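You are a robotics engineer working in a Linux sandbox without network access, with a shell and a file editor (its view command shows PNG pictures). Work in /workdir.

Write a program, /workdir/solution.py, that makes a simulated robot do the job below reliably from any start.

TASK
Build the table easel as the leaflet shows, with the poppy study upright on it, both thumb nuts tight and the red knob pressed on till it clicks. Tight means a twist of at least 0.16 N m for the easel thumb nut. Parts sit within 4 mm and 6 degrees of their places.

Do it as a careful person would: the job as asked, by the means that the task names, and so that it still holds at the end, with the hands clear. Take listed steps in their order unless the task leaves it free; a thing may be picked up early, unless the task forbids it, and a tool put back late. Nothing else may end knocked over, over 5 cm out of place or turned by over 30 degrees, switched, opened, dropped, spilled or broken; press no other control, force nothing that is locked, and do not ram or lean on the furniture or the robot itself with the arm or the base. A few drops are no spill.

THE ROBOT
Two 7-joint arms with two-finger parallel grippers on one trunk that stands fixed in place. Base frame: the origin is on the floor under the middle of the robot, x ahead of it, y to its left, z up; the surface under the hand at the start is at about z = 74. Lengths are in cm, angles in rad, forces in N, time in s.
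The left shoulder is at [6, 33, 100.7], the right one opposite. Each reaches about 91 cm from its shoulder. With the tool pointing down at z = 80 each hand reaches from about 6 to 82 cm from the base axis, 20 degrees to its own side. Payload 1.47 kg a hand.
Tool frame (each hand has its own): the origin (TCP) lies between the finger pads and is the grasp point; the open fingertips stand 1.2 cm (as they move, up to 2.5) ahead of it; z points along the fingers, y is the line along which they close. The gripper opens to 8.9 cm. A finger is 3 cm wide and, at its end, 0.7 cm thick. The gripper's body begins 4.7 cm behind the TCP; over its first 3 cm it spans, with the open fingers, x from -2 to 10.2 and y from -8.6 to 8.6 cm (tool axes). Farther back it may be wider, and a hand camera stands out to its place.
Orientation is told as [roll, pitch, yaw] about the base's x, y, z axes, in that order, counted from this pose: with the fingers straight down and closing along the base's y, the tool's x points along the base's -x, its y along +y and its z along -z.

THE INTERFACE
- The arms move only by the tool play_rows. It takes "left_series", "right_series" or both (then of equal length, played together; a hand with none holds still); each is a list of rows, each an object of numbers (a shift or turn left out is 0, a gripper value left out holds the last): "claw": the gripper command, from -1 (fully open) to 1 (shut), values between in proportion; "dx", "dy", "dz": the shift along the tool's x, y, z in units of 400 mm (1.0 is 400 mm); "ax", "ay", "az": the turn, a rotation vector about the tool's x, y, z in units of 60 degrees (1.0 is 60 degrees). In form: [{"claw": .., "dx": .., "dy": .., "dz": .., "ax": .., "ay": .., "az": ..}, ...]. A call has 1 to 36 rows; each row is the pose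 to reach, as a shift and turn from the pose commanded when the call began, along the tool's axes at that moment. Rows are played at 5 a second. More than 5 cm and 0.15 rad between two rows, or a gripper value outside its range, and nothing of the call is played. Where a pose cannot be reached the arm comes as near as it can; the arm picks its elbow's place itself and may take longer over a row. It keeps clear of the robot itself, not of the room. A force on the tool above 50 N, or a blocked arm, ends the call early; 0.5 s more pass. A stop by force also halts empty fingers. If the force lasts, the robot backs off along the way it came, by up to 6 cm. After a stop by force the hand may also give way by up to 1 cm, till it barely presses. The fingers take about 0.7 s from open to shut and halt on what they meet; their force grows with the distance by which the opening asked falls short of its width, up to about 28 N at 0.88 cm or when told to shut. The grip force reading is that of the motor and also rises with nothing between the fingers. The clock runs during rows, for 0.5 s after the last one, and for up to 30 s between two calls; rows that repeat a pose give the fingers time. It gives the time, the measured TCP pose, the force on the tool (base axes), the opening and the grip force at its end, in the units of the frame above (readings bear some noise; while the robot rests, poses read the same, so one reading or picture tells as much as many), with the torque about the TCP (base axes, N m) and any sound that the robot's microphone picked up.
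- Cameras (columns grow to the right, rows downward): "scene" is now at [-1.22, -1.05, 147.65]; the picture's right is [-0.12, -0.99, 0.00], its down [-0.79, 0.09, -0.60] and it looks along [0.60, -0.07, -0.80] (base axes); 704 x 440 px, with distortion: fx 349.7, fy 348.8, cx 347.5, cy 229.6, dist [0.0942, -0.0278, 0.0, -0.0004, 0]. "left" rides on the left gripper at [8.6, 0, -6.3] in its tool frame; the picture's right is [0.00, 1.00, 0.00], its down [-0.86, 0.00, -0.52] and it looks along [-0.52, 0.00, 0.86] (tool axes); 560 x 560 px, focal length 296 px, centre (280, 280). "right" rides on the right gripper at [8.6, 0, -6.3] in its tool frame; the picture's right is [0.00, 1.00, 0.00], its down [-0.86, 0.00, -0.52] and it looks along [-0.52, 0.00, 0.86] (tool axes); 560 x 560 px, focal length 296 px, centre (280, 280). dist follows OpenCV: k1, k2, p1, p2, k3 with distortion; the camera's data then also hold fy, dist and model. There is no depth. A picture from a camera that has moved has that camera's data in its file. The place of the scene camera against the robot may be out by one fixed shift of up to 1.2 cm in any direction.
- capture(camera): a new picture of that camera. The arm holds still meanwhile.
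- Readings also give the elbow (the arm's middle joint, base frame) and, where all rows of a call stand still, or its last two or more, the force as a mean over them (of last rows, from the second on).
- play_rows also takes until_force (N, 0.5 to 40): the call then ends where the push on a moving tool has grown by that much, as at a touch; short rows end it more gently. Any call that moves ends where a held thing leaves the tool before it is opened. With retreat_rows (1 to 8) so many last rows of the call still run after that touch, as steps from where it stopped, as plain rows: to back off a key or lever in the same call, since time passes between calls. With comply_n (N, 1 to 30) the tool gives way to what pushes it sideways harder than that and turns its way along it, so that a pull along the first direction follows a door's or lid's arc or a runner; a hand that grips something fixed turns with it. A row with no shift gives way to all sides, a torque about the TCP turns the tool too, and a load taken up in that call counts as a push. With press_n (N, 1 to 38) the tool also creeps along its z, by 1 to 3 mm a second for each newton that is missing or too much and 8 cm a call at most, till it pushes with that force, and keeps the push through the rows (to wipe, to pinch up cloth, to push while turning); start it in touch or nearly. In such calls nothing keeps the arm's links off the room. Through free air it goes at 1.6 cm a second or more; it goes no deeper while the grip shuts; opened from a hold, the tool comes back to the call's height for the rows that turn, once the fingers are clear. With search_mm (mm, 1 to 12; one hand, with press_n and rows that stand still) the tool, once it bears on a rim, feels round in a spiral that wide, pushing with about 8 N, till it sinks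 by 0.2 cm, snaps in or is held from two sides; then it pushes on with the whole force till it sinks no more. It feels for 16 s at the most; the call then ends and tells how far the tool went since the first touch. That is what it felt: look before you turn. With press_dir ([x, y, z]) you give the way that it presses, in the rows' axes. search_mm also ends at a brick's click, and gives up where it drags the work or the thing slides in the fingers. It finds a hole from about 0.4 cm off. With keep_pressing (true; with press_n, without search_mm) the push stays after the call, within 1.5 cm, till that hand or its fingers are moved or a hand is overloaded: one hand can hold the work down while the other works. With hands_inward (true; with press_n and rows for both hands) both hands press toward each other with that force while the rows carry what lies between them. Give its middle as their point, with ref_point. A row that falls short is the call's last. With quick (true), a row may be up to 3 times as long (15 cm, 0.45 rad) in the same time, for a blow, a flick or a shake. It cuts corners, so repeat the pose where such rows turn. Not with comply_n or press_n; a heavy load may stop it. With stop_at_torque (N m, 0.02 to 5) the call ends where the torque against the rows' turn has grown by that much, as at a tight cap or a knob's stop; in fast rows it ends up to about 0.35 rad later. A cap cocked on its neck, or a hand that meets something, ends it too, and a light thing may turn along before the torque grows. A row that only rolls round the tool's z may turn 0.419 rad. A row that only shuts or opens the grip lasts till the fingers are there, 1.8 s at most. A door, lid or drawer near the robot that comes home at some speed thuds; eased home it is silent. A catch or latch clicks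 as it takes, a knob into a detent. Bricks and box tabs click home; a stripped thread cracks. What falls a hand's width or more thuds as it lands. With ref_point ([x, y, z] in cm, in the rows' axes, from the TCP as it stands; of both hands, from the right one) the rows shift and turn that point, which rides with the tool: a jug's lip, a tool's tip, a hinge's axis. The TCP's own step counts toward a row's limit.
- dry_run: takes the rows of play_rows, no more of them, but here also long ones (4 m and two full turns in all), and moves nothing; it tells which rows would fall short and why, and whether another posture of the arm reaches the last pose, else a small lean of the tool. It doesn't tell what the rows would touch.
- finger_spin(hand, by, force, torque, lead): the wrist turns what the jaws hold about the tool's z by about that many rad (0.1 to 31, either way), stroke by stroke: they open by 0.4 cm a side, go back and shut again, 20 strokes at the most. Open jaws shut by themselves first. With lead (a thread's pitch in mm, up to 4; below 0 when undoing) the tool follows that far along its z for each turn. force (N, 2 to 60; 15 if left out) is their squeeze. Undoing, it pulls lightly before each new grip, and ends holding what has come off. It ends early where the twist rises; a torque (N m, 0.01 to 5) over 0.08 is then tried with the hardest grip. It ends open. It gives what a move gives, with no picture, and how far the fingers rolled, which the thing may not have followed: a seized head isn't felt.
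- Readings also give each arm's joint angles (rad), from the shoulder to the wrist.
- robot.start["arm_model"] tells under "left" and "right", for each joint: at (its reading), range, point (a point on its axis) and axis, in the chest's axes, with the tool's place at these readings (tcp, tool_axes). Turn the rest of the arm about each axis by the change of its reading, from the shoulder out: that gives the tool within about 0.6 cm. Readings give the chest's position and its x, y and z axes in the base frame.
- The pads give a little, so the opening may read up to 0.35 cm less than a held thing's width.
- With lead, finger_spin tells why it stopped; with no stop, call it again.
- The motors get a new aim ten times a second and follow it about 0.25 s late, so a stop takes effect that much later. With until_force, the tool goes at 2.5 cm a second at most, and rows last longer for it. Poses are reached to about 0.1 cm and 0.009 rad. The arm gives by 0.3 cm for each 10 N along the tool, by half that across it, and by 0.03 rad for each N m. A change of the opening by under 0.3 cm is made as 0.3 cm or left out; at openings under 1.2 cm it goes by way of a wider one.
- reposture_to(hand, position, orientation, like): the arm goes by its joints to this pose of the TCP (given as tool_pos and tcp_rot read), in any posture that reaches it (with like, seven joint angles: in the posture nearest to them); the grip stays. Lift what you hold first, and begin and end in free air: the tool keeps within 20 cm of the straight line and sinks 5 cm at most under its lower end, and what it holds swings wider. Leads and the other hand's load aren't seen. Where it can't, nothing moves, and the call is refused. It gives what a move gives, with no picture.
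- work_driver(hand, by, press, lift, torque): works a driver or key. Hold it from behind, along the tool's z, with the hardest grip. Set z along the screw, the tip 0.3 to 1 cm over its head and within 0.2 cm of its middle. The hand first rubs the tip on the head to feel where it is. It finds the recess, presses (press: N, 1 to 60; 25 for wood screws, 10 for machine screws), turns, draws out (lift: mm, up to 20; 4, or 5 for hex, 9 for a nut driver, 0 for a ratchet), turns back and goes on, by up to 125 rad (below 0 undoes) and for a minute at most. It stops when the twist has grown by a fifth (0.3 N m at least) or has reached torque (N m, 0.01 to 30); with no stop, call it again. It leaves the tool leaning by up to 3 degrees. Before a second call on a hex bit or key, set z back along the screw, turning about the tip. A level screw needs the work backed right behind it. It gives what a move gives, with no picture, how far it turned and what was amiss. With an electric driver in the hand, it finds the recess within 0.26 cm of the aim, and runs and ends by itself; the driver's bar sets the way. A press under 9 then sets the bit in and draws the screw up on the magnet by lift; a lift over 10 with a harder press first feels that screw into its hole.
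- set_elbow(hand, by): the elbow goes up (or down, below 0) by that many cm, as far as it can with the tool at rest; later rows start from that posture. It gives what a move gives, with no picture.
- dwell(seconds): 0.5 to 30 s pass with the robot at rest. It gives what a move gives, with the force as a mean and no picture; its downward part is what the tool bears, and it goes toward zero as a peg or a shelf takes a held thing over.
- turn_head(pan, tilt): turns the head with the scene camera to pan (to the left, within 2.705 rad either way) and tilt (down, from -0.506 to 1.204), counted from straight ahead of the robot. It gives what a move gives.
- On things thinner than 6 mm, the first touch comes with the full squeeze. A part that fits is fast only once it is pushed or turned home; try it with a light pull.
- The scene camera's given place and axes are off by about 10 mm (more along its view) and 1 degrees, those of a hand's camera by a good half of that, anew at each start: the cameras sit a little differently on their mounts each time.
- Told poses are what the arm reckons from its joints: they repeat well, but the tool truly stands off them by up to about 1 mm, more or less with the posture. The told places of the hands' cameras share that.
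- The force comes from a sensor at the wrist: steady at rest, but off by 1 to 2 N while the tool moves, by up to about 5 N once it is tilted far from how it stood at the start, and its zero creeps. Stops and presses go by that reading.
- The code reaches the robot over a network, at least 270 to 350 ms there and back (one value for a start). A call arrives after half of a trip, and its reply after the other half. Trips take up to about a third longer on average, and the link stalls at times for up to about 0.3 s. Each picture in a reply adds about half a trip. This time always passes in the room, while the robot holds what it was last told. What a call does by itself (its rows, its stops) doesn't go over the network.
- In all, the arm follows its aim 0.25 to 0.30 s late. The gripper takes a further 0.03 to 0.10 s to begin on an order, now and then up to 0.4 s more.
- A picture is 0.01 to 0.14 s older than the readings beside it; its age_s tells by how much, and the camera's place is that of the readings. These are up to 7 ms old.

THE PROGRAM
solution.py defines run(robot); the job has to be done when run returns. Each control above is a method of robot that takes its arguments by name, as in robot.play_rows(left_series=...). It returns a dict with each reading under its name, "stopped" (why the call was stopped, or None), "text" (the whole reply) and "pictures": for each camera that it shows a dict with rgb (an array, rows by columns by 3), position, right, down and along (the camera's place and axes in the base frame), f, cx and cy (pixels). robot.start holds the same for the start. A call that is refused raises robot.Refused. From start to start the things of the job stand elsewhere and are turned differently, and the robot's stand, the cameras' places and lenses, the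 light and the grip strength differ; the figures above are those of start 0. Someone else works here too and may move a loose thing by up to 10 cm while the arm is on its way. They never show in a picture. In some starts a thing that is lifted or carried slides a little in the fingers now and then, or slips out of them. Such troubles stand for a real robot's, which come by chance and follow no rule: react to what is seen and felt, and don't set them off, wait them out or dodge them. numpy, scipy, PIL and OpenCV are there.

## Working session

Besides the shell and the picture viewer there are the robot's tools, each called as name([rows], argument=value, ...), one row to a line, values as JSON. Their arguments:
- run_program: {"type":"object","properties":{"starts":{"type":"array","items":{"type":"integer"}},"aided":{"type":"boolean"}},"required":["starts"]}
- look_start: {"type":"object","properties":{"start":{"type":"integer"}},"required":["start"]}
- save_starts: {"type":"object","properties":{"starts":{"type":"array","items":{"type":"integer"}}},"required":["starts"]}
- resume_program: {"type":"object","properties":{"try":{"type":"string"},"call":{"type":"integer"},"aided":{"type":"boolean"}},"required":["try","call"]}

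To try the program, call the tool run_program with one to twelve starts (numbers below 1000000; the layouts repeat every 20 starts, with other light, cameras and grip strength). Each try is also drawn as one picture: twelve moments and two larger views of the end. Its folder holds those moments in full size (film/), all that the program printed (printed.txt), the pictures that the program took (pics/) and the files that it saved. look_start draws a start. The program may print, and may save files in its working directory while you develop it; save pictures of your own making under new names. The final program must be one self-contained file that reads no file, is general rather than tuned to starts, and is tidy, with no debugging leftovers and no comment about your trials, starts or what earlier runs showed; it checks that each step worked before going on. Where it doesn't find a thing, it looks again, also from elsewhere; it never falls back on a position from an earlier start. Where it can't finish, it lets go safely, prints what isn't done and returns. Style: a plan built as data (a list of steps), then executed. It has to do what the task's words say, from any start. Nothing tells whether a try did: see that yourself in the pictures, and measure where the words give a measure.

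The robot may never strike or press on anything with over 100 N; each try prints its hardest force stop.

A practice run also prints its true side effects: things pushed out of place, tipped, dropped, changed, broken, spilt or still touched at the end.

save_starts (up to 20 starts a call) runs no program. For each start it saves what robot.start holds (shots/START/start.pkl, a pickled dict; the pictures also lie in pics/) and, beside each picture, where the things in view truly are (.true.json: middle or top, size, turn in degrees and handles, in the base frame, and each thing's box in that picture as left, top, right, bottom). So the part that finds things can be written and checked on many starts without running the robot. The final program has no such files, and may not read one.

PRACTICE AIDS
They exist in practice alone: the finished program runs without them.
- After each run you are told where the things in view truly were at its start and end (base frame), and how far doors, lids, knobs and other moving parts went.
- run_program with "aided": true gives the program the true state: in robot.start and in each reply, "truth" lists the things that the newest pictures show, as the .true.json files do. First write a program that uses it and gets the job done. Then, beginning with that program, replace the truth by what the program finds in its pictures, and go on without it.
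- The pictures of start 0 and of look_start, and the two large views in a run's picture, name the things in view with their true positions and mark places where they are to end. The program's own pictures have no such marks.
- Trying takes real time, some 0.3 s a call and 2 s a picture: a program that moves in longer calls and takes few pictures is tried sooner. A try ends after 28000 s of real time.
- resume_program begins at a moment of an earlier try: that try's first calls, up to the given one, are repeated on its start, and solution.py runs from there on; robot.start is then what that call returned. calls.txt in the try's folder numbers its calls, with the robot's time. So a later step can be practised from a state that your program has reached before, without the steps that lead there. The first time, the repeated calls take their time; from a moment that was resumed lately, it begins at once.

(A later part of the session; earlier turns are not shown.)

```bash
cd /workdir; head -24 runs/004*/printed.txt; ls -la --time-style=full-iso runs/004_start12 runs/004_start12/pics | awk '{print $7,$9}' | sed -n '1,14p;60,100p' | grep -v json; python3 montage.py v/m.png 4 0.9 $(ls runs/004*/pics/*left.png | sed -n 2,13p)
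```

```text
left go [49.38 -8.5  89.64] err [ 0.05  0.   -0.06] [-0.    -0.001 -0.002] F [0.1, -0.2, -0.3]
left go [49.47 -8.33 89.64] err [ 0.08  0.01 -0.01] [ 0.004 -0.002  0.004] F [-0.2, 0.2, -0.1]
left go [49.63 -8.28 89.64] err [0.01 0.02 0.02] [-0.003  0.002  0.449] F [0.1, 0.0, -0.1]
left go [49.75 -1.   82.8 ] err [-3.22 -0.68 -0.  ] [ 0.    -0.001  0.442] F [-0.1, -0.4, 0.3]
left go [50.75 -8.   82.8 ] err [-0.31  0.44  0.02] [0.005 0.001 0.442] F [0.4, -0.3, 0.5]
left go [47.06 -1.85 83.34] err [-2.53 -1.71 -0.03] [ 0.003 -0.002  0.442] F [0.0, 0.1, -0.5]
left go [47.06 -1.85 92.  ] err [-2.6  -1.72  0.05] [ 0.002 -0.002  0.444] F [-0.3, 0.0, -0.2]
left go [53.79 12.   92.  ] err [-9.22 -0.24 -0.01] [-0.002 -0.001  0.443] F [-0.1, -0.2, -0.4]
left go [53.79 12.   86.01] err [-9.26 -0.26 -0.01] [ 0.    -0.001  0.442] F [-0.2, -0.2, 0.0]
left go [52.46 15.12 85.53] err [-10.42  -1.09   0.  ] [ 0.002 -0.001  0.447] F [-0.3, -0.2, -0.2]
left go [52.71 19.11 83.16] err [-12.2   -1.39   0.03] [0.002 0.003 0.441] F [-0.6, -0.1, -0.3]
left go [62.15 24.7  81.  ] err [-1.55e+01  2.16e+00 -1.00e-02] [ 0.    -0.     0.445] F [0.1, -0.3, 0.2]
left go [58.76 26.34 81.36] err [-1.586e+01  5.100e-01 -1.000e-02] [0.004 0.001 0.443] F [-0.5, 0.1, -0.4]
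left go [57.78 24.01 81.36] err [-1.477e+01  3.000e-01  1.000e-02] [-0.005 -0.001  0.446] F [-0.2, 0.2, 0.1]
left go [57.78 24.01 92.  ] err [-14.79   0.35   0.  ] [-0.005  0.001  0.441] F [0.0, 0.1, -0.3]
left go [43.75 23.   92.  ] err [-1.299e+01 -5.590e+00 -1.000e-02] [ 0.    -0.     0.445] F [0.0, -0.3, 0.2]
left go [43.75 23.   81.  ] err [-13.01  -5.58  -0.08] [0.002 0.003 0.446] F [0.1, -0.5, -0.1]
left go [43.75 23.   92.  ] err [-13.    -5.58   0.03] [ 0.002 -0.002  0.446] F [0.1, -0.5, 0.3]
left go [29.75 25.   92.  ] err [-12.53 -11.78  -0.08] [ 0.003 -0.003  0.444] F [0.4, -0.3, 0.0]
left go [29.75 25.   81.  ] err [-12.44 -11.77  -0.  ] [0.004 0.003 0.446] F [0.0, -0.2, 0.2]
left go [34.03 22.55 85.95] err [-11.77  -9.76   0.06] [-0.    -0.002  0.447] F [0.3, 0.1, 0.1]
left go [25.97 24.37 80.84] err [ -8.14 -12.54   2.28] [0.217 0.065 0.444] F [-0.1, -0.3, -0.2]
left go [25.97 24.37 92.  ] err [ -6.93 -14.71   2.07] [0.216 0.063 0.443] F [0.0, -0.3, -0.2]
left go [43.97 22.37 92.  ] err [-7.86 -6.65  1.25] [0.217 0.068 0.444] F [-0.2, -0.2, -0.1]
 
 
23:17:18.436661245 .
23:10:30.440644036 ..
00:00:00.000000000 calls.txt
23:17:18.424661245 film
00:00:00.000000000 film.png
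23:16:57.486603378 pics
23:16:54.132660220 printed.txt
23:10:30.447386047 solution.py
 
 
 
23:16:57.486603378 .
00:00:00.000000000 066_left.png
00:00:00.000000000 068_left.png
00:00:00.000000000 073_left.png
00:00:00.000000000 076_left.png
00:00:00.000000000 083_right.png
00:00:00.000000000 086_right.png
00:00:00.000000000 089_right.png
00:00:00.000000000 091_right.png
00:00:00.000000000 093_right.png
00:00:00.000000000 096_right.png
00:00:00.000000000 098_right.png
00:00:00.000000000 100_right.png
00:00:00.000000000 103_scene.png
```

View /workdir/v/m.png

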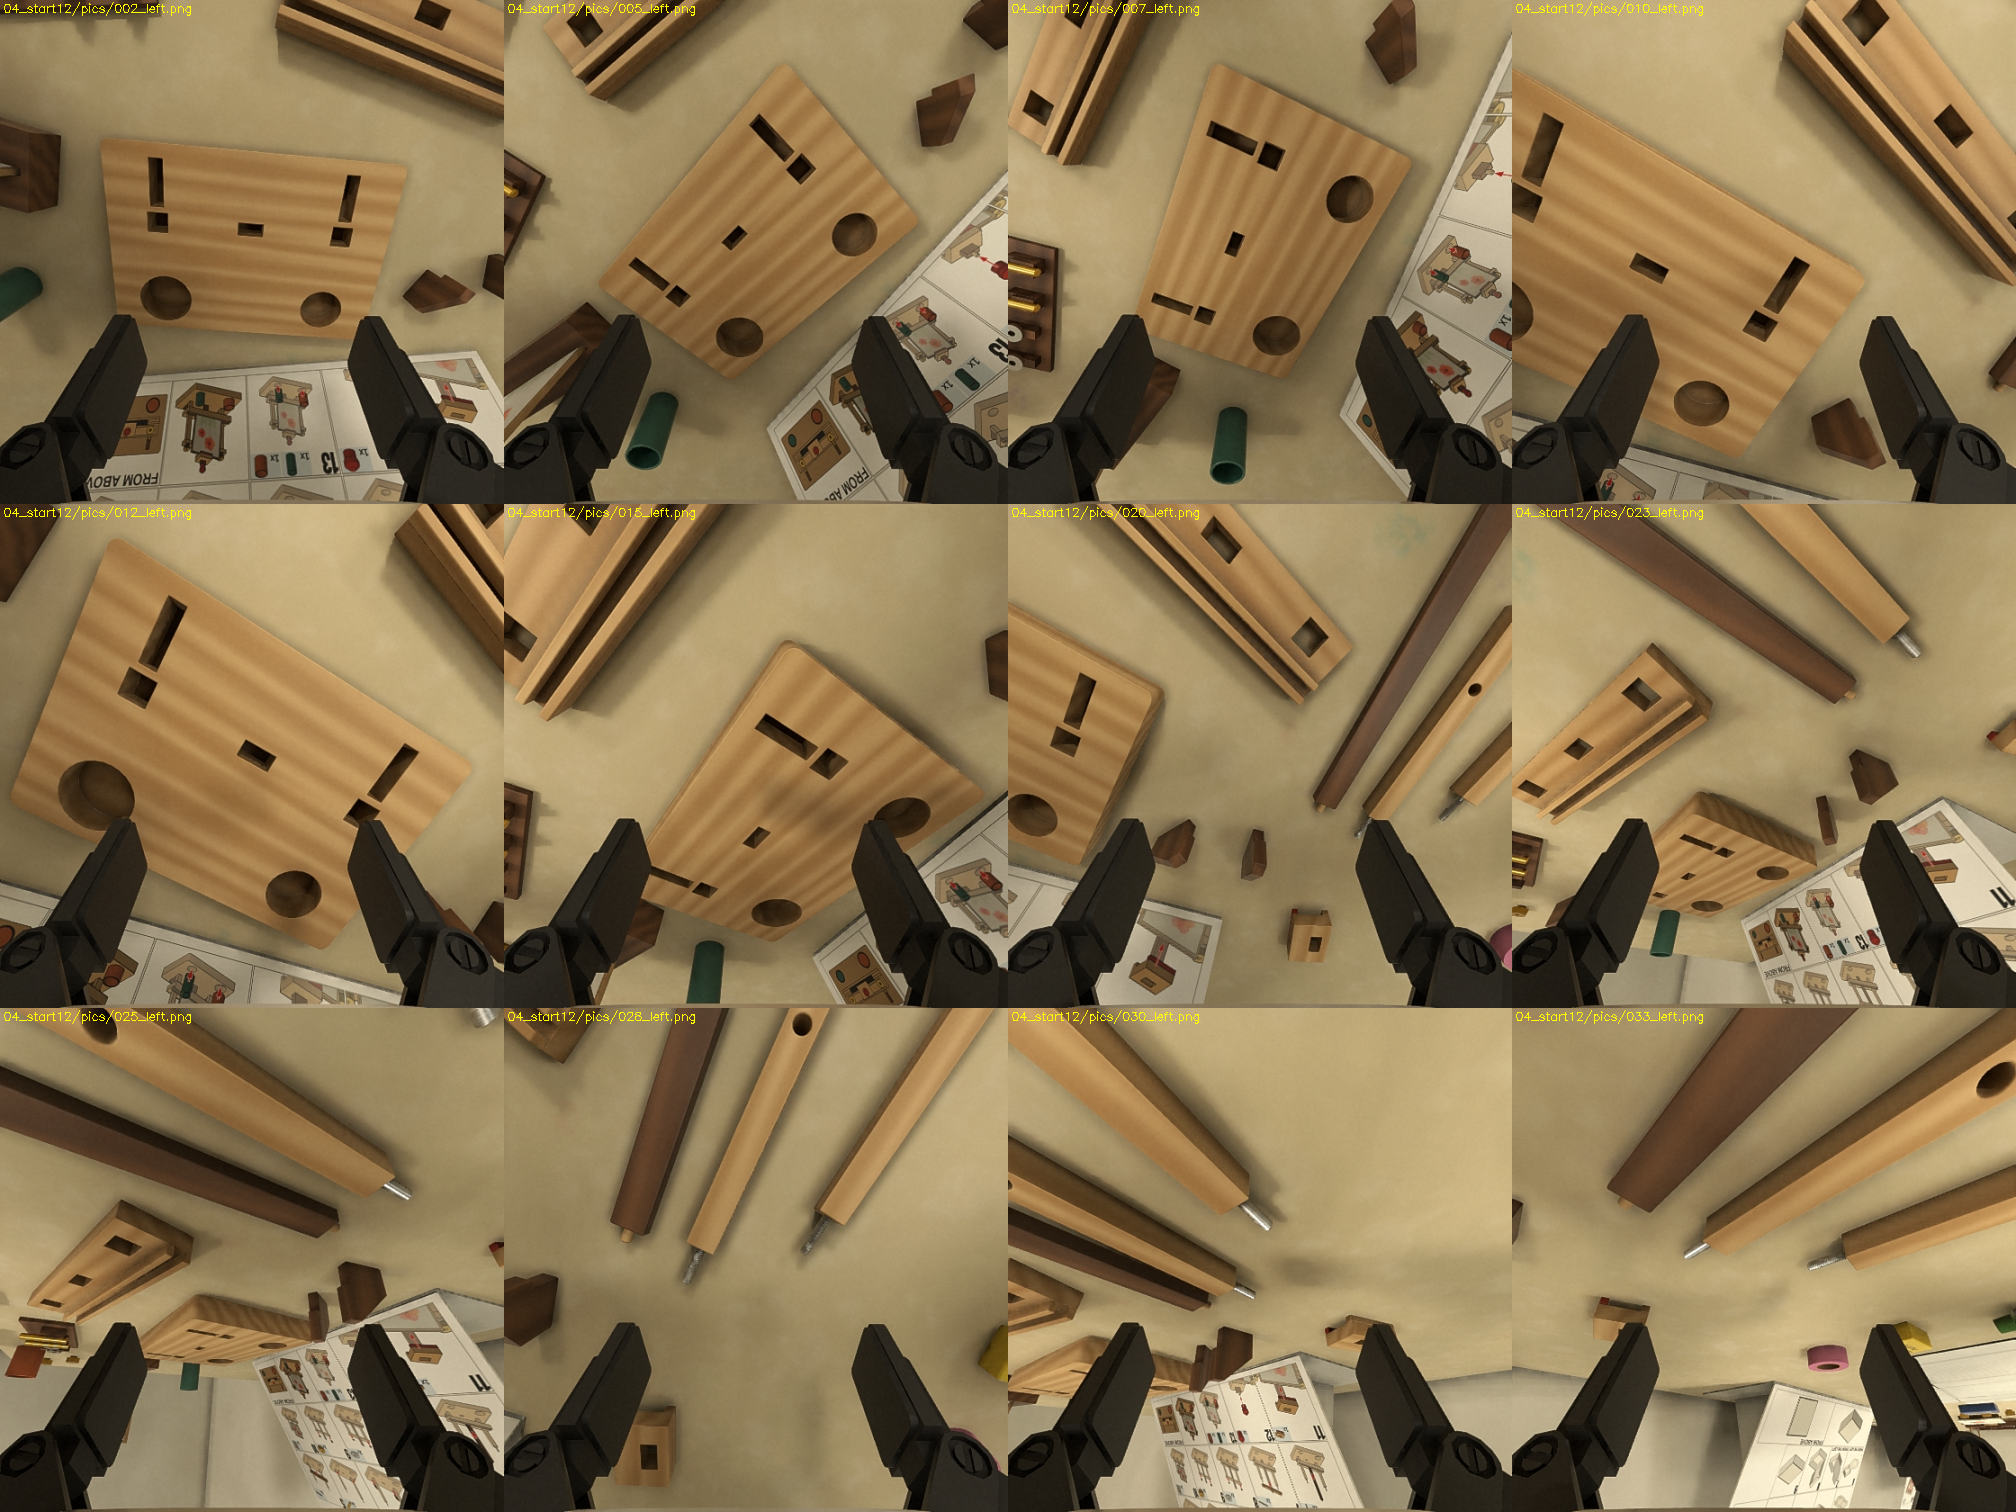

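```bash
cd /workdir; python3 montage.py v/m.png 4 0.9 $(ls runs/004*/pics/*left.png | sed -n 14,24p);python3 montage.py v/m2.png 4 0.9 $(ls runs/004*/pics/*right.png | sed -n 2,9p)
```

```text
(no output)
```

View /workdir/v/m.png

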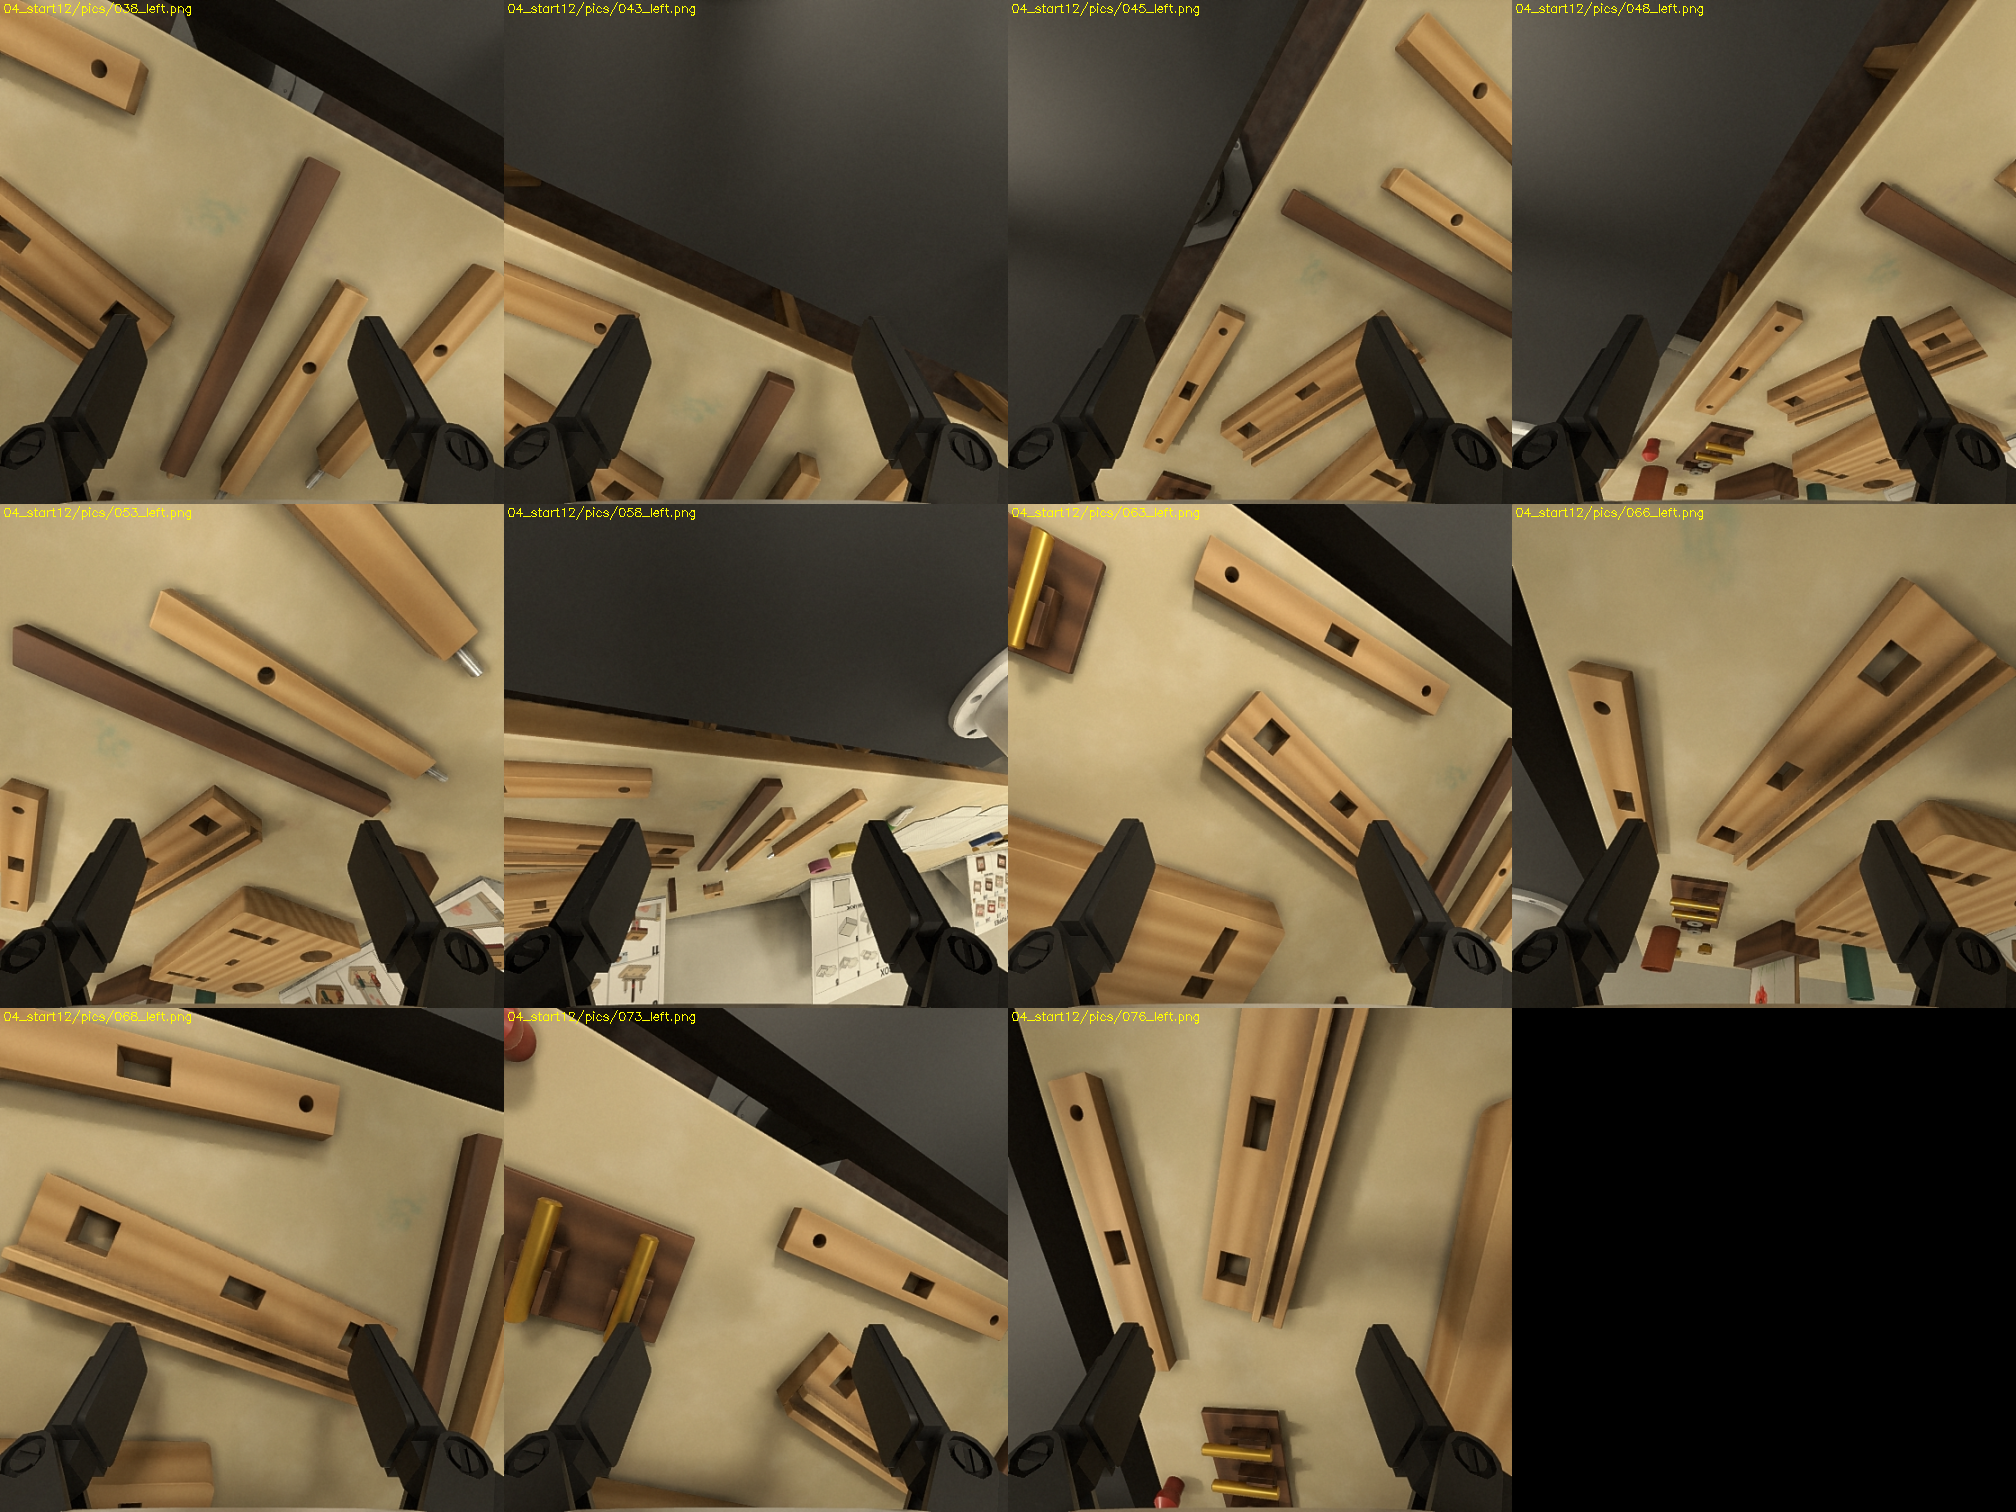

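View /workdir/v/m2.png

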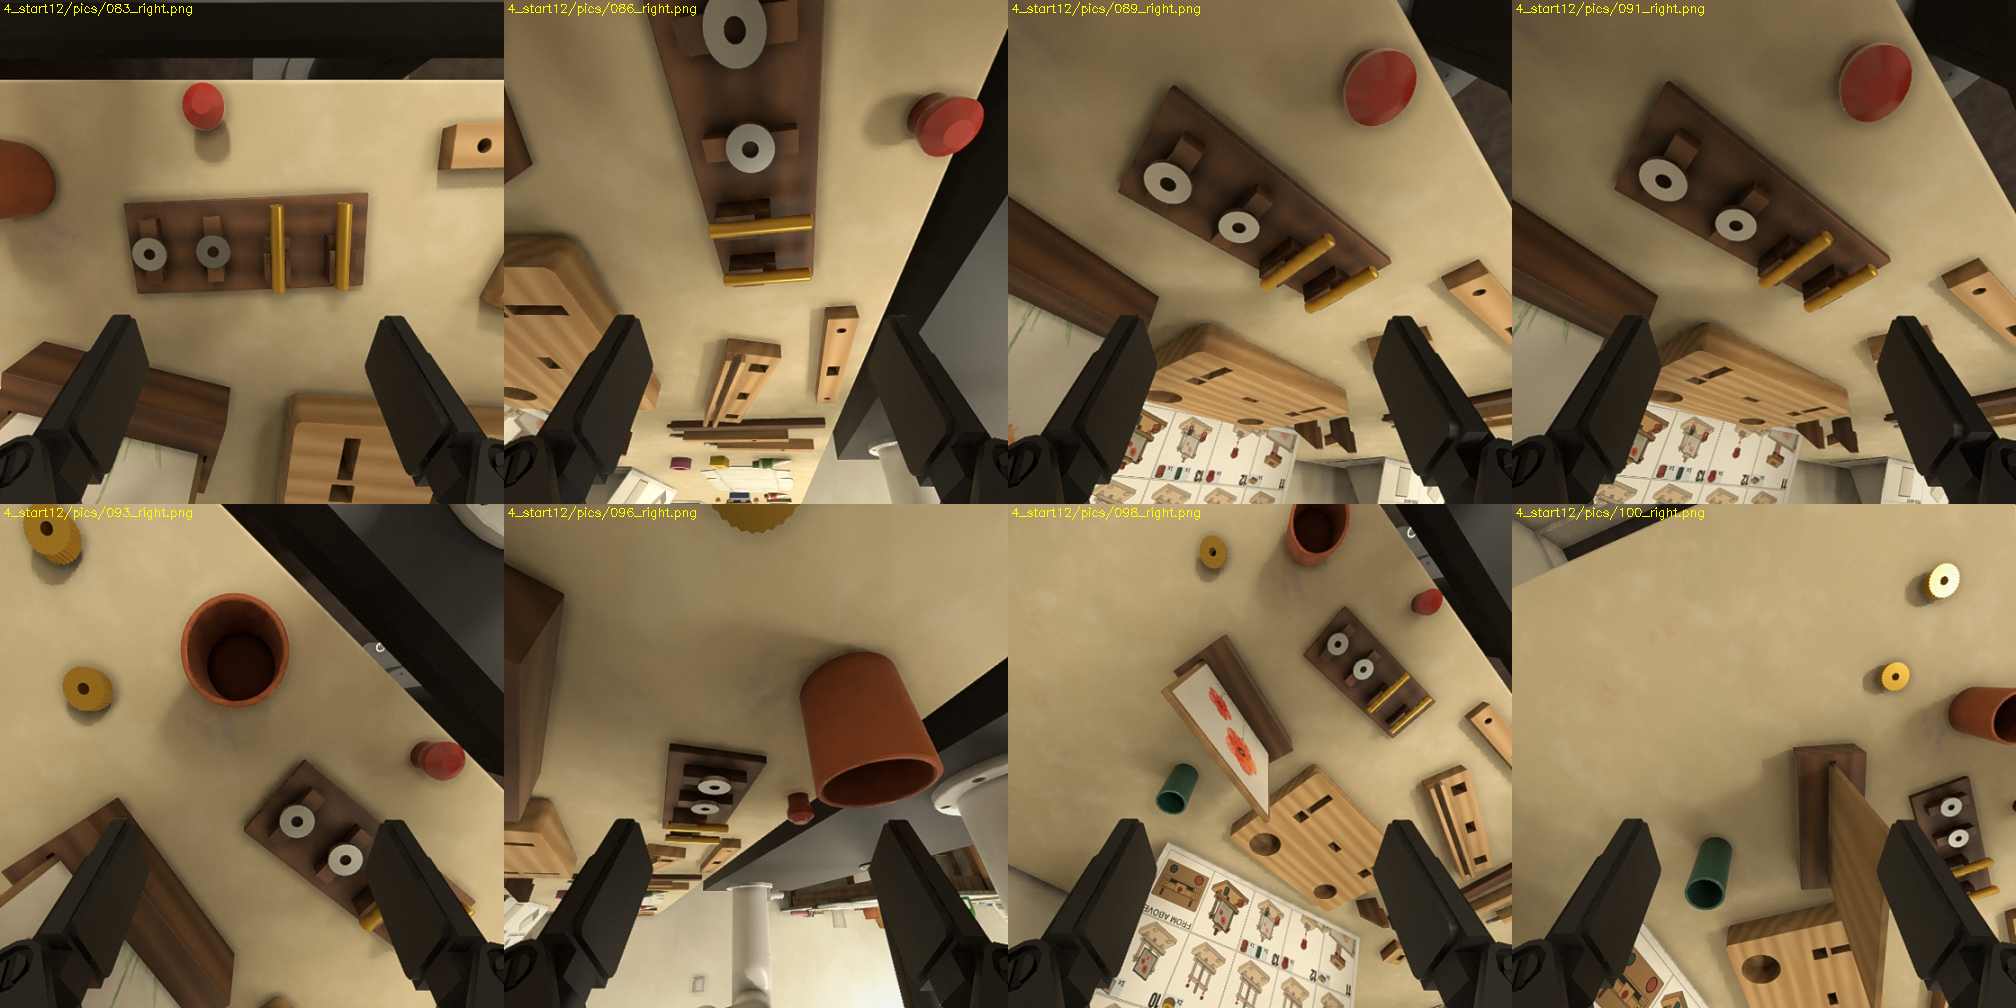

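```bash
cd /workdir; cat > kin0.py <<'E'
class Chain:
    def __init__(s,start,side):
        m=start['arm_model'][side]
        A=np.array(start['chest axes'],float).T; o=np.array(start['chest position'],float)
        s.at=np.array(m['at']); s.lim=np.array(m['range'])
        s.pt=np.array(m['point'])@A.T+o; s.ax=np.array(m['axis'])@A.T; s.ax/=np.linalg.norm(s.ax,axis=1)[:,None]
        s.tcp=A@np.array(m['tcp'])+o; s.Rt=Rot.from_matrix(A@np.array(m['tool_axes']).T).as_matrix()
    def fk(s,q):
        R=np.eye(3);t=np.zeros(3);P=[];Z=[]
        for i in range(7):
            P.append(R@s.pt[i]+t);Z.append(R@s.ax[i])
            Ri=Rot.from_rotvec(s.ax[i]*(q[i]-s.at[i])).as_matrix()
            t=t+R@(s.pt[i]-Ri@s.pt[i]);R=R@Ri
        return R@s.Rt,R@s.tcp+t,np.array(P),np.array(Z)
    def ik(s,R,p,q0,it=100,margin=0.05):
        q=np.array(q0,float)
        for k in range(it):
            Rq,pq,P,Z=s.fk(q)
            e=np.r_[(p-pq)/30,Rot.from_matrix(R@Rq.T).as_rotvec()]
            if np.linalg.norm(e)<1e-4: return q
            J=np.vstack([np.cross(Z,pq-P).T/30,Z.T])
            dq=J.T@np.linalg.solve(J@J.T+1e-3*np.eye(6),e)
            dq*=min(1,0.3/np.abs(dq).max())
            q=np.clip(q+dq,s.lim[:,0]+margin,s.lim[:,1]-margin)
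        return None
    def solve(s,R,p):
        best=None
        az=np.arctan2(p[1]-s.pt[0][1],p[0]-s.pt[0][0])*s.ax[0][2]
        for q7 in (-2.5,-0.8,0.8,2.5):
          for q5 in (0,-1,1):
            q=s.ik(R,np.array(p,float),[az,0,0,1.6,q5,1.4,q7])
            if q is None: continue
            c=q[2]**2+0.3*q[4]**2+5*max(0,abs(q[6])-2.7)**2
            if best is None or c<best[0]: best=(c,q)
        return None if best is None else best[1]
E
cat lib0.py kin0.py > t0.py; cat >> t0.py <<'E'
from geo import load
s=load(12)
for side in ('left','right'):
    C=Chain(s,side)
    R,p,P,Z=C.fk(np.zeros(7)); print(np.round(P,2),np.round(Z,3),np.round(p,2),np.round(R,3),sep='\n')
    for z in (77,85,97,103):
        for r in np.arange(60,80,0.5):
            if C.solve(rpy(0,0,1.5),np.array([6+r,C.pt[0][1],z])) is None: print(z,r);break
    print(np.array(s['arm_model'][side]['at'])-s[side+'_joint angles'])
C=Chain(s,'left'); print(C.fk([0.824, 0.117, 0.099, 1.915, -0.84, 0.871, -1.649])[1])
E
python3 t0.py
```

```text
[[  5.98  32.99 100.69]
 [  5.98  32.99 100.69]
 [  5.98  32.99 129.99]
 [ 11.22  32.99 129.99]
 [  3.47  32.99 164.24]
 [  3.47  32.99 164.24]
 [ -4.13  32.99 173.94]]
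[[ 0.  0. -1.]
 [-0.  1.  0.]
 [ 0.  0. -1.]
 [-0.  1. -0.]
 [ 0.  0. -1.]
 [-0.  1. -0.]
 [ 0.  0. -1.]]
[ -4.13  33.   188.92]
[[-1.     0.001 -0.   ]
 [-0.001 -1.    -0.   ]
 [-0.    -0.     1.   ]]
77 72.5
85 72.0
97 69.0
103 67.0
[-0.0008  -0.00011  0.001    0.00016 -0.00027 -0.00029  0.00114]
[[  6.   -33.01 100.69]
 [  6.   -33.01 100.69]
 [  6.   -33.01 129.99]
 [ 11.26 -33.01 129.99]
 [  3.5  -33.01 164.24]
 [  3.5  -33.01 164.24]
 [ -4.09 -33.02 173.94]]
[[ 0.  0.  1.]
 [-0.  1.  0.]
 [-0. -0.  1.]
 [-0.  1.  0.]
 [-0.  0.  1.]
 [-0.  1.  0.]
 [-0. -0.  1.]]
[ -4.09 -33.03 188.92]
[[-1.  0. -0.]
 [-0. -1. -0.]
 [-0. -0.  1.]]
77 72.5
85 72.0
97 69.0
103 67.0
[ 7.0e-05  6.0e-04 -8.1e-04 -5.9e-04 -3.0e-05 -3.3e-04 -4.2e-04]
[ 49.37489125  -6.9483601  102.7744988 ]
```

```bash
cd /workdir; sed -i 's/            if s.last\[.stopped.\]:/            if s.last["stopped"] or np.linalg.norm(pm-pk)>0.5 or np.linalg.norm(Rot.from_matrix(Rm@Rk.T).as_rotvec())>0.03:/; s/print(.STOP.,s.last\[.stopped.\])/print("STOP",s.last["stopped"],s.last["text"].split("time_s")[0],s.last["text"].split("head pan")[1])/' lib0.py
cat lib0.py kin0.py > solution.py; cat >> solution.py <<'E'
import time
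class Timed:
    def __init__(s,r): s.r=r; s.start=r.start; s.t=0
    def __getattr__(s,n):
        f=getattr(s.r,n)
        def g(**k):
            t=time.time(); o=f(**k); ts=o.get('time_s',s.t)
            print('   [%s wall %.1f sim %.1f at %s]'%(n,time.time()-t,ts-s.t,time.strftime('%H:%M:%S'))); s.t=ts
            return o
        return g
def run(robot):
    robot=Timed(robot)
    L=Arm(robot,'left'); Rr=Arm(robot,'right')
    C={k:Chain(robot.start,k) for k in ('left','right')}
    T={t['name']:t for t in (robot.start['truth'] if isinstance(robot.start['truth'],list) else robot.start['truth']['things'])}
    def rep(A,p,R):
        q=C[A.side].solve(R,p)
        if q is None: print('no ik',p); return False
        try:
            A.last=robot.reposture_to(hand=A.side,position=list(map(float,p)),orientation=list(map(float,to_rpy(R))),like=list(map(float,q)))
        except robot.Refused as e:
            print('refused',e); return False
        A.sync(); print('rep',np.round(q,2),A.last[A.side+'_joint angles'],np.round(A.p-p,2),A.last['text'].split('time_s')[0],A.last['text'].split('head pan')[1]); return True
    def view(A,t,yaw,pitch=0,d=16,roll=0):
        R=rpy(roll,pitch,yaw)
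        p=np.array(t)-R@(CAM+ALONG*d)
        if np.linalg.norm((p-A.p)[:2])>8 or np.linalg.norm(Rot.from_matrix(R@A.R.T).as_rotvec())>0.5:
            if A.p[2]<92: A.go([*A.p[:2],94])
            if not rep(A,np.array([*p[:2],max(p[2],94)]),R): return
        if np.linalg.norm(p-A.p)>0.5: A.go(p,R)
        robot.capture(camera=A.side)
    which=int(T['easel base']['yaw']>0)
    if which==0:
        rep(L,[45,5,96],rpy(0,0,0))
        view(Rr,[42,5,106],np.pi/2,-1.0,26)
        L.go(L.p,claw=0.6,hold=4); robot.capture(camera='right'); robot.capture(camera='left')
        rep(L,[45,5,96],rpy(0,0,np.pi/2)); robot.capture(camera='right')
        L.go(L.p,claw=-1,hold=4); robot.capture(camera='right')
        for c in (0,0.8,1):
            L.go(L.p,claw=c,hold=4); print(c,L.last['left_opening'],L.last['left_gripper_force']); robot.capture(camera='left')
        L.go(L.p,claw=-1,hold=2)
        rep(Rr,[40,-40,105],rpy(0,0,0))
        c=T['top clamp']['centre']; y=np.radians(T['top clamp']['yaw'])
        view(L,c,0,0.2,14); view(L,c,1.4,-0.4,14)
        c=T['easel brace']['centre']
        view(L,c,1.57,-0.5,16); view(L,c,0,-0.1,15)
    else:
        b=T['easel base']; y=np.radians(b['yaw']); ex=np.array([np.cos(y),np.sin(y),0]); ey=np.array([-ex[1],ex[0],0])
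        c=np.array([*b['centre'][:2],76.8])
        h=c-ex*7.0-ey*4.8
        rep(L,[40,20,100],rpy(0,0,0))
        L.go(L.p,claw=0.9,hold=3)
        L.go(c-ey*3+[0,0,5]); r=L.go(c-ey*3,until_force=3); print(r['text'])
        L.sync(); L.go(L.p+[0,0,4]); L.go(h+[0,0,5]); robot.capture(camera='left')
        r=L.go(h+[0,0,-1],until_force=3); print(r['text'].split('right_tool')[0])
        L.sync(); L.go(L.p+[0,0,0.3])
        for k in range(4):
            r=L.go(L.p+[-3,-0.8,0],step=1.0)
        L.go(L.p+[0,0,12]); robot.capture(camera='left')
E
```

```text
(no output)
```

run_program(starts=[13,11], aided=true)

```text
start 13: the program ran to its end; ended at 56 s after 33 calls; force stops 0; side effects: none; picture: runs/005_start13/film.png
truly, at the start (base frame, cm): easel base middle [52.3, -10.3, 75.4], turned -86.0 degrees; easel upright middle [39.3, 32.3, 74.8], turned -87.0 degrees; easel brace middle [46.5, 4.6, 76.4], turned -97.0 degrees; shelf pin middle [37.4, -15.9, 76.0], turned -119.0 degrees; steel washer middle [33.7, -22.5, 75.6], turned -119.0 degrees; easel upright middle [42.0, 25.0, 74.8], turned -82.0 degrees; easel brace middle [53.0, 6.3, 76.4], turned -101.0 degrees; shelf pin middle [35.6, -19.2, 76.0], turned -119.0 degrees; steel washer middle [31.9, -25.8, 75.6], turned -119.0 degrees; easel ledge middle [37.7, 1.5, 75.1], turned -91.0 degrees; easel mast middle [47.3, 19.0, 74.5], turned -88.0 degrees; easel cross rail middle [32.1, 5.7, 74.6], turned 89.0 degrees; poppy study board middle [63.6, -34.0, 81.5], turned -96.0 degrees; top clamp middle [65.7, 26.0, 74.9], turned 101.0 degrees; small water pot middle [30.4, -8.6, 76.5], turned 80.0 degrees; brush beaker middle [35.2, -42.6, 77.1], turned -167.0 degrees
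truly, at the end (base frame, cm): easel base middle [52.3, -10.3, 75.4], turned -86.0 degrees; easel upright middle [39.3, 32.3, 74.8], turned -87.0 degrees; easel brace middle [46.5, 4.6, 76.4], turned -97.0 degrees; shelf pin middle [37.4, -15.9, 76.0], turned -119.0 degrees; steel washer middle [33.7, -22.5, 75.6], turned -119.0 degrees; easel upright middle [42.0, 25.0, 74.8], turned -82.0 degrees; easel brace middle [53.0, 6.3, 76.4], turned -101.0 degrees; shelf pin middle [35.6, -19.2, 76.0], turned -119.0 degrees; steel washer middle [31.9, -25.8, 75.6], turned -119.0 degrees; easel ledge middle [37.7, 1.5, 75.1], turned -91.0 degrees; easel mast middle [47.3, 19.0, 74.5], turned -88.0 degrees; easel cross rail middle [32.1, 5.7, 74.6], turned 89.0 degrees; poppy study board middle [63.6, -34.0, 81.5], turned -96.0 degrees; top clamp middle [65.7, 26.0, 74.9], turned 101.0 degrees; small water pot middle [30.4, -8.6, 76.5], turned 80.0 degrees; brush beaker middle [35.2, -42.6, 77.1], turned -167.0 degrees
  -0.    -0.001] F [0.4, 0.0, -0.1]
0.8 0.8 0.0
   [capture wall 1.9 sim 0.0 at 23:23:10]
   [play_rows wall 4.0 sim 2.6 at 23:23:15]
left go [44.97  5.04 96.02] err [0.   0.   0.01] [-0.    -0.    -0.001] F [0.4, 0.0, 0.0]
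1 0.0 22.9
   [capture wall 1.5 sim 0.0 at 23:23:16]
   [play_rows wall 3.7 sim 2.6 at 23:23:20]
left go [44.97  5.04 96.02] err [0.   0.   0.01] [-0.    -0.    -0.001] F [0.5, 0.0, -0.2]
   [reposture_to wall 6.4 sim 3.0 at 23:23:26]
rep [-0.37 -0.45  0.13  2.23  0.06  1.36  2.88] [-0.394, -0.457, 0.154, 2.236, 0.068, 1.356, 2.871] [ 0.04 -0.03 -0.03]  , tilt: [-0.155, 0.96]
   [reposture_to wall 7.7 sim 3.7 at 23:23:34]
rep [ 0.03  0.82  0.15  0.89 -0.08  1.63 -2.99] [0.01, 0.826, 0.194, 0.895, -0.112, 1.628, -2.979] [-0.    0.   -0.04]  , tilt: [-0.155, 0.96]
   [play_rows wall 4.2 sim 1.7 at 23:23:38]
left go [68.17 26.   80.2 ] err [ 0.08 -0.03  0.24] [ 0.    -0.003  0.002] F [0.5, -0.5, 1.1]
   [capture wall 1.3 sim 0.0 at 23:23:40]
   [play_rows wall 4.3 sim 2.3 at 23:23:44]
left go [68.17 26.   94.  ] err [-0.01  0.    0.06] [ 0.    -0.003  0.002] F [-0.1, -0.1, 0.6]
   [reposture_to wall 6.6 sim 3.1 at 23:23:50]
rep [ 0.28  0.49 -0.    1.49 -0.42  1.23 -1.31] [0.297, 0.492, -0.028, 1.487, -0.41, 1.232, -1.319] [ 0.03 -0.01  0.07]  , tilt: [-0.155, 0.96]
   [play_rows wall 4.4 sim 1.7 at 23:23:55]
left go [65.54 25.06 80.67] err [-0.03  0.04  0.02] [ 0.001 -0.    -0.002] F [0.4, -0.3, 2.1]
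   [capture wall 1.8 sim 0.0 at 23:23:57]
   [play_rows wall 4.0 sim 2.3 at 23:24:01]
left go [65.54 25.06 94.  ] err [-0.09  0.05 -0.05] [-0.002  0.002 -0.003] F [0.6, -0.7, 1.5]
   [reposture_to wall 5.1 sim 2.5 at 23:24:06]
rep [ 0.74  0.6  -0.02  1.3  -0.36  1.59 -0.79] [0.724, 0.597, 0.002, 1.304, -0.367, 1.59, -0.789] [ 0.03  0.13 -0.04]  , tilt: [-0.155, 0.96]
   [play_rows wall 4.2 sim 1.7 at 23:24:10]
left go [53.    3.05 83.06] err [ 0.06  0.   -0.05] [-0.001  0.002 -0.   ] F [0.4, -0.2, 2.0]
   [capture wall 2.1 sim 0.0 at 23:24:12]
   [play_rows wall 3.1 sim 2.1 at 23:24:15]
left go [53.    3.05 94.  ] err [ 0.01  0.01 -0.04] [-0.003 -0.006 -0.   ] F [0.6, -0.6, 1.6]
   [reposture_to wall 7.7 sim 4.0 at 23:24:23]
rep [ 0.53  0.2   0.01  1.89 -0.06  0.96 -2.57] [0.447, 0.206, 0.093, 1.887, -0.089, 0.969, -2.557] [ 0.04 -0.04  0.03]  , tilt: [-0.155, 0.96]
   [play_rows wall 4.1 sim 1.7 at 23:24:27]
left go [53.19  6.3  83.  ] err [-0.    0.03 -0.09] [-0.004  0.001  0.002] F [0.2, 0.2, -0.1]
   [capture wall 1.4 sim 0.0 at 23:24:29]

start 11: the program ran to its end; ended at 29 s after 15 calls; force stops 0; side effects: none; picture: runs/005_start11/film.png
truly, at the start (base frame, cm): easel base middle [56.5, -4.7, 75.4], turned 78.0 degrees; easel upright middle [47.1, 29.2, 74.8], turned -100.0 degrees; easel brace middle [47.8, 13.9, 76.4], turned -106.0 degrees; shelf pin middle [33.3, -24.3, 76.0], turned -77.0 degrees; steel washer middle [35.0, -31.7, 75.6], turned -77.0 degrees; easel upright middle [42.7, 24.3, 74.8], turned -90.0 degrees; easel brace middle [56.8, 13.7, 76.4], turned -97.0 degrees; shelf pin middle [34.1, -28.0, 76.0], turned -77.0 degrees; steel washer middle [35.9, -35.4, 75.6], turned -77.0 degrees; easel ledge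 middle [40.5, 2.8, 75.1], turned -94.0 degrees; easel mast middle [45.8, 19.6, 74.5], turned -94.0 degrees; easel cross rail middle [32.4, 6.2, 74.6], turned -79.0 degrees; poppy study board middle [63.8, -35.6, 81.5], turned -81.0 degrees; top clamp middle [63.5, 13.4, 74.9], turned -64.0 degrees; small water pot middle [55.9, -24.6, 76.5], turned -90.0 degrees; brush beaker middle [54.0, -34.8, 77.1], turned 147.0 degrees
truly, at the end (base frame, cm): easel base middle [49.3, -6.9, 75.4], turned 48.0 degrees; easel upright middle [47.1, 29.2, 74.8], turned -100.0 degrees; easel brace middle [47.8, 13.9, 76.4], turned -106.0 degrees; shelf pin middle [33.3, -24.3, 76.0], turned -77.0 degrees; steel washer middle [35.0, -31.7, 75.6], turned -77.0 degrees; easel upright middle [42.7, 24.3, 74.8], turned -90.0 degrees; easel brace middle [56.8, 13.7, 76.4], turned -97.0 degrees; shelf pin middle [34.1, -28.0, 76.0], turned -77.0 degrees; steel washer middle [35.9, -35.4, 75.6], turned -77.0 degrees; easel ledge middle [39.3, 3.8, 75.1], turned -107.0 degrees; easel mast middle [45.8, 19.6, 74.5], turned -94.0 degrees; easel cross rail middle [32.2, 6.3, 74.6], turned -81.0 degrees; poppy study board middle [63.8, -35.6, 81.5], turned -81.0 degrees; top clamp middle [63.5, 13.4, 74.9], turned -64.0 degrees; small water pot middle [55.9, -24.6, 76.5], turned -90.0 degrees; brush beaker middle [54.0, -34.8, 77.1], turned 147.0 degrees
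0, 0.01, 100.72]
chest axes: [[1.0, 0.0, 0.0], [0.0, 1.0, 0.0], [0.0, 0.0, 1.0]]
head pan, tilt: [-0.059, 0.958]
stopped in row 2 (left hand): the force on the tool changed by as much as was asked; the commanded pose now lies on the row's line, as far along as the tool got
   [play_rows wall 4.2 sim 1.8 at 23:22:51]
left go [59.38 -5.34 83.33] err [-0.12 -0.02 -0.26] [-0.002 -0.002  0.   ] F [0.2, -0.2, 0.3]
   [play_rows wall 4.3 sim 2.1 at 23:22:55]
left go [ 59.74 -12.55  81.8 ] err [-0.03 -0.04 -0.13] [-0.002 -0.002 -0.001] F [0.1, -0.1, -0.1]
   [capture wall 1.9 sim 0.0 at 23:22:57]
   [play_rows wall 5.6 sim 3.3 at 23:23:03]
STOP stopped in row 2 (left hand): the force on the tool changed by as much as was asked; the commanded pose now lies on the row's line, as far along as the tool got  , tilt: [-0.059, 0.958]
stopped in row 2 (left hand): the force on the tool changed by as much as was asked; the commanded pose now lies on the row's line, as far along as the tool got
left go [ 59.74 -12.55  75.8 ] err [-0.11  0.05  1.59] [-0.002 -0.002  0.   ] F [-0.1, 0.0, 0.9]
time_s: 17.3
left_tool_pos: [59.63, -12.5, 77.39]
left_tcp_rot: [-0.002, 0.0, 0.003]
left_contact_force: [-0.1, 0.0, 0.9]
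left_torque: [0.01, -0.03, 0.01]
left_opening: 0.38
left_gripper_force: 0.1
left_joint angles: [0.684, 1.093, 0.04, 0.915, -0.038, 1.134, -2.421]
left_elbow: [27.88, 14.91, 109.51]

   [play_rows wall 2.4 sim 1.1 at 23:23:05]
left go [ 59.63 -12.5   77.69] err [0.03 0.02 0.03] [ 0.    -0.    -0.001] F [0.3, 0.0, -0.2]
   [play_rows wall 5.7 sim 2.1 at 23:23:11]
left go [ 56.63 -13.3   77.69] err [0.28 0.12 0.16] [ 0.    -0.009 -0.   ] F [3.0, 0.4, 1.0]
   [play_rows wall 7.9 sim 2.5 at 23:23:19]
STOP stopped in row 4 (left hand): the held thing left the tool; the commanded pose is now the measured one  , tilt: [-0.059, 0.958]
stopped in row 4 (left hand): the held thing left the tool; the commanded pose is now the measured one
left go [ 53.63 -14.1   77.69] err [0.22 0.07 0.09] [ 0.004 -0.004  0.002] F [1.1, 1.0, -0.3]
   [play_rows wall 5.3 sim 1.7 at 23:23:24]
left go [ 50.85 -14.83  77.78] err [0.23 0.03 0.24] [-0.002 -0.003  0.004] F [3.9, 0.9, 0.7]
   [play_rows wall 6.6 sim 1.7 at 23:23:31]
left go [ 47.85 -15.63  77.78] err [0.19 0.06 0.16] [-0.003 -0.003  0.004] F [2.8, 1.8, 1.4]
   [play_rows wall 6.5 sim 2.2 at 23:23:37]
left go [ 47.85 -15.63  89.78] err [-0.01 -0.04 -0.09] [-0.002  0.002 -0.   ] F [0.1, -0.2, -0.1]
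   [capture wall 1.6 sim 0.0 at 23:23:39]
```

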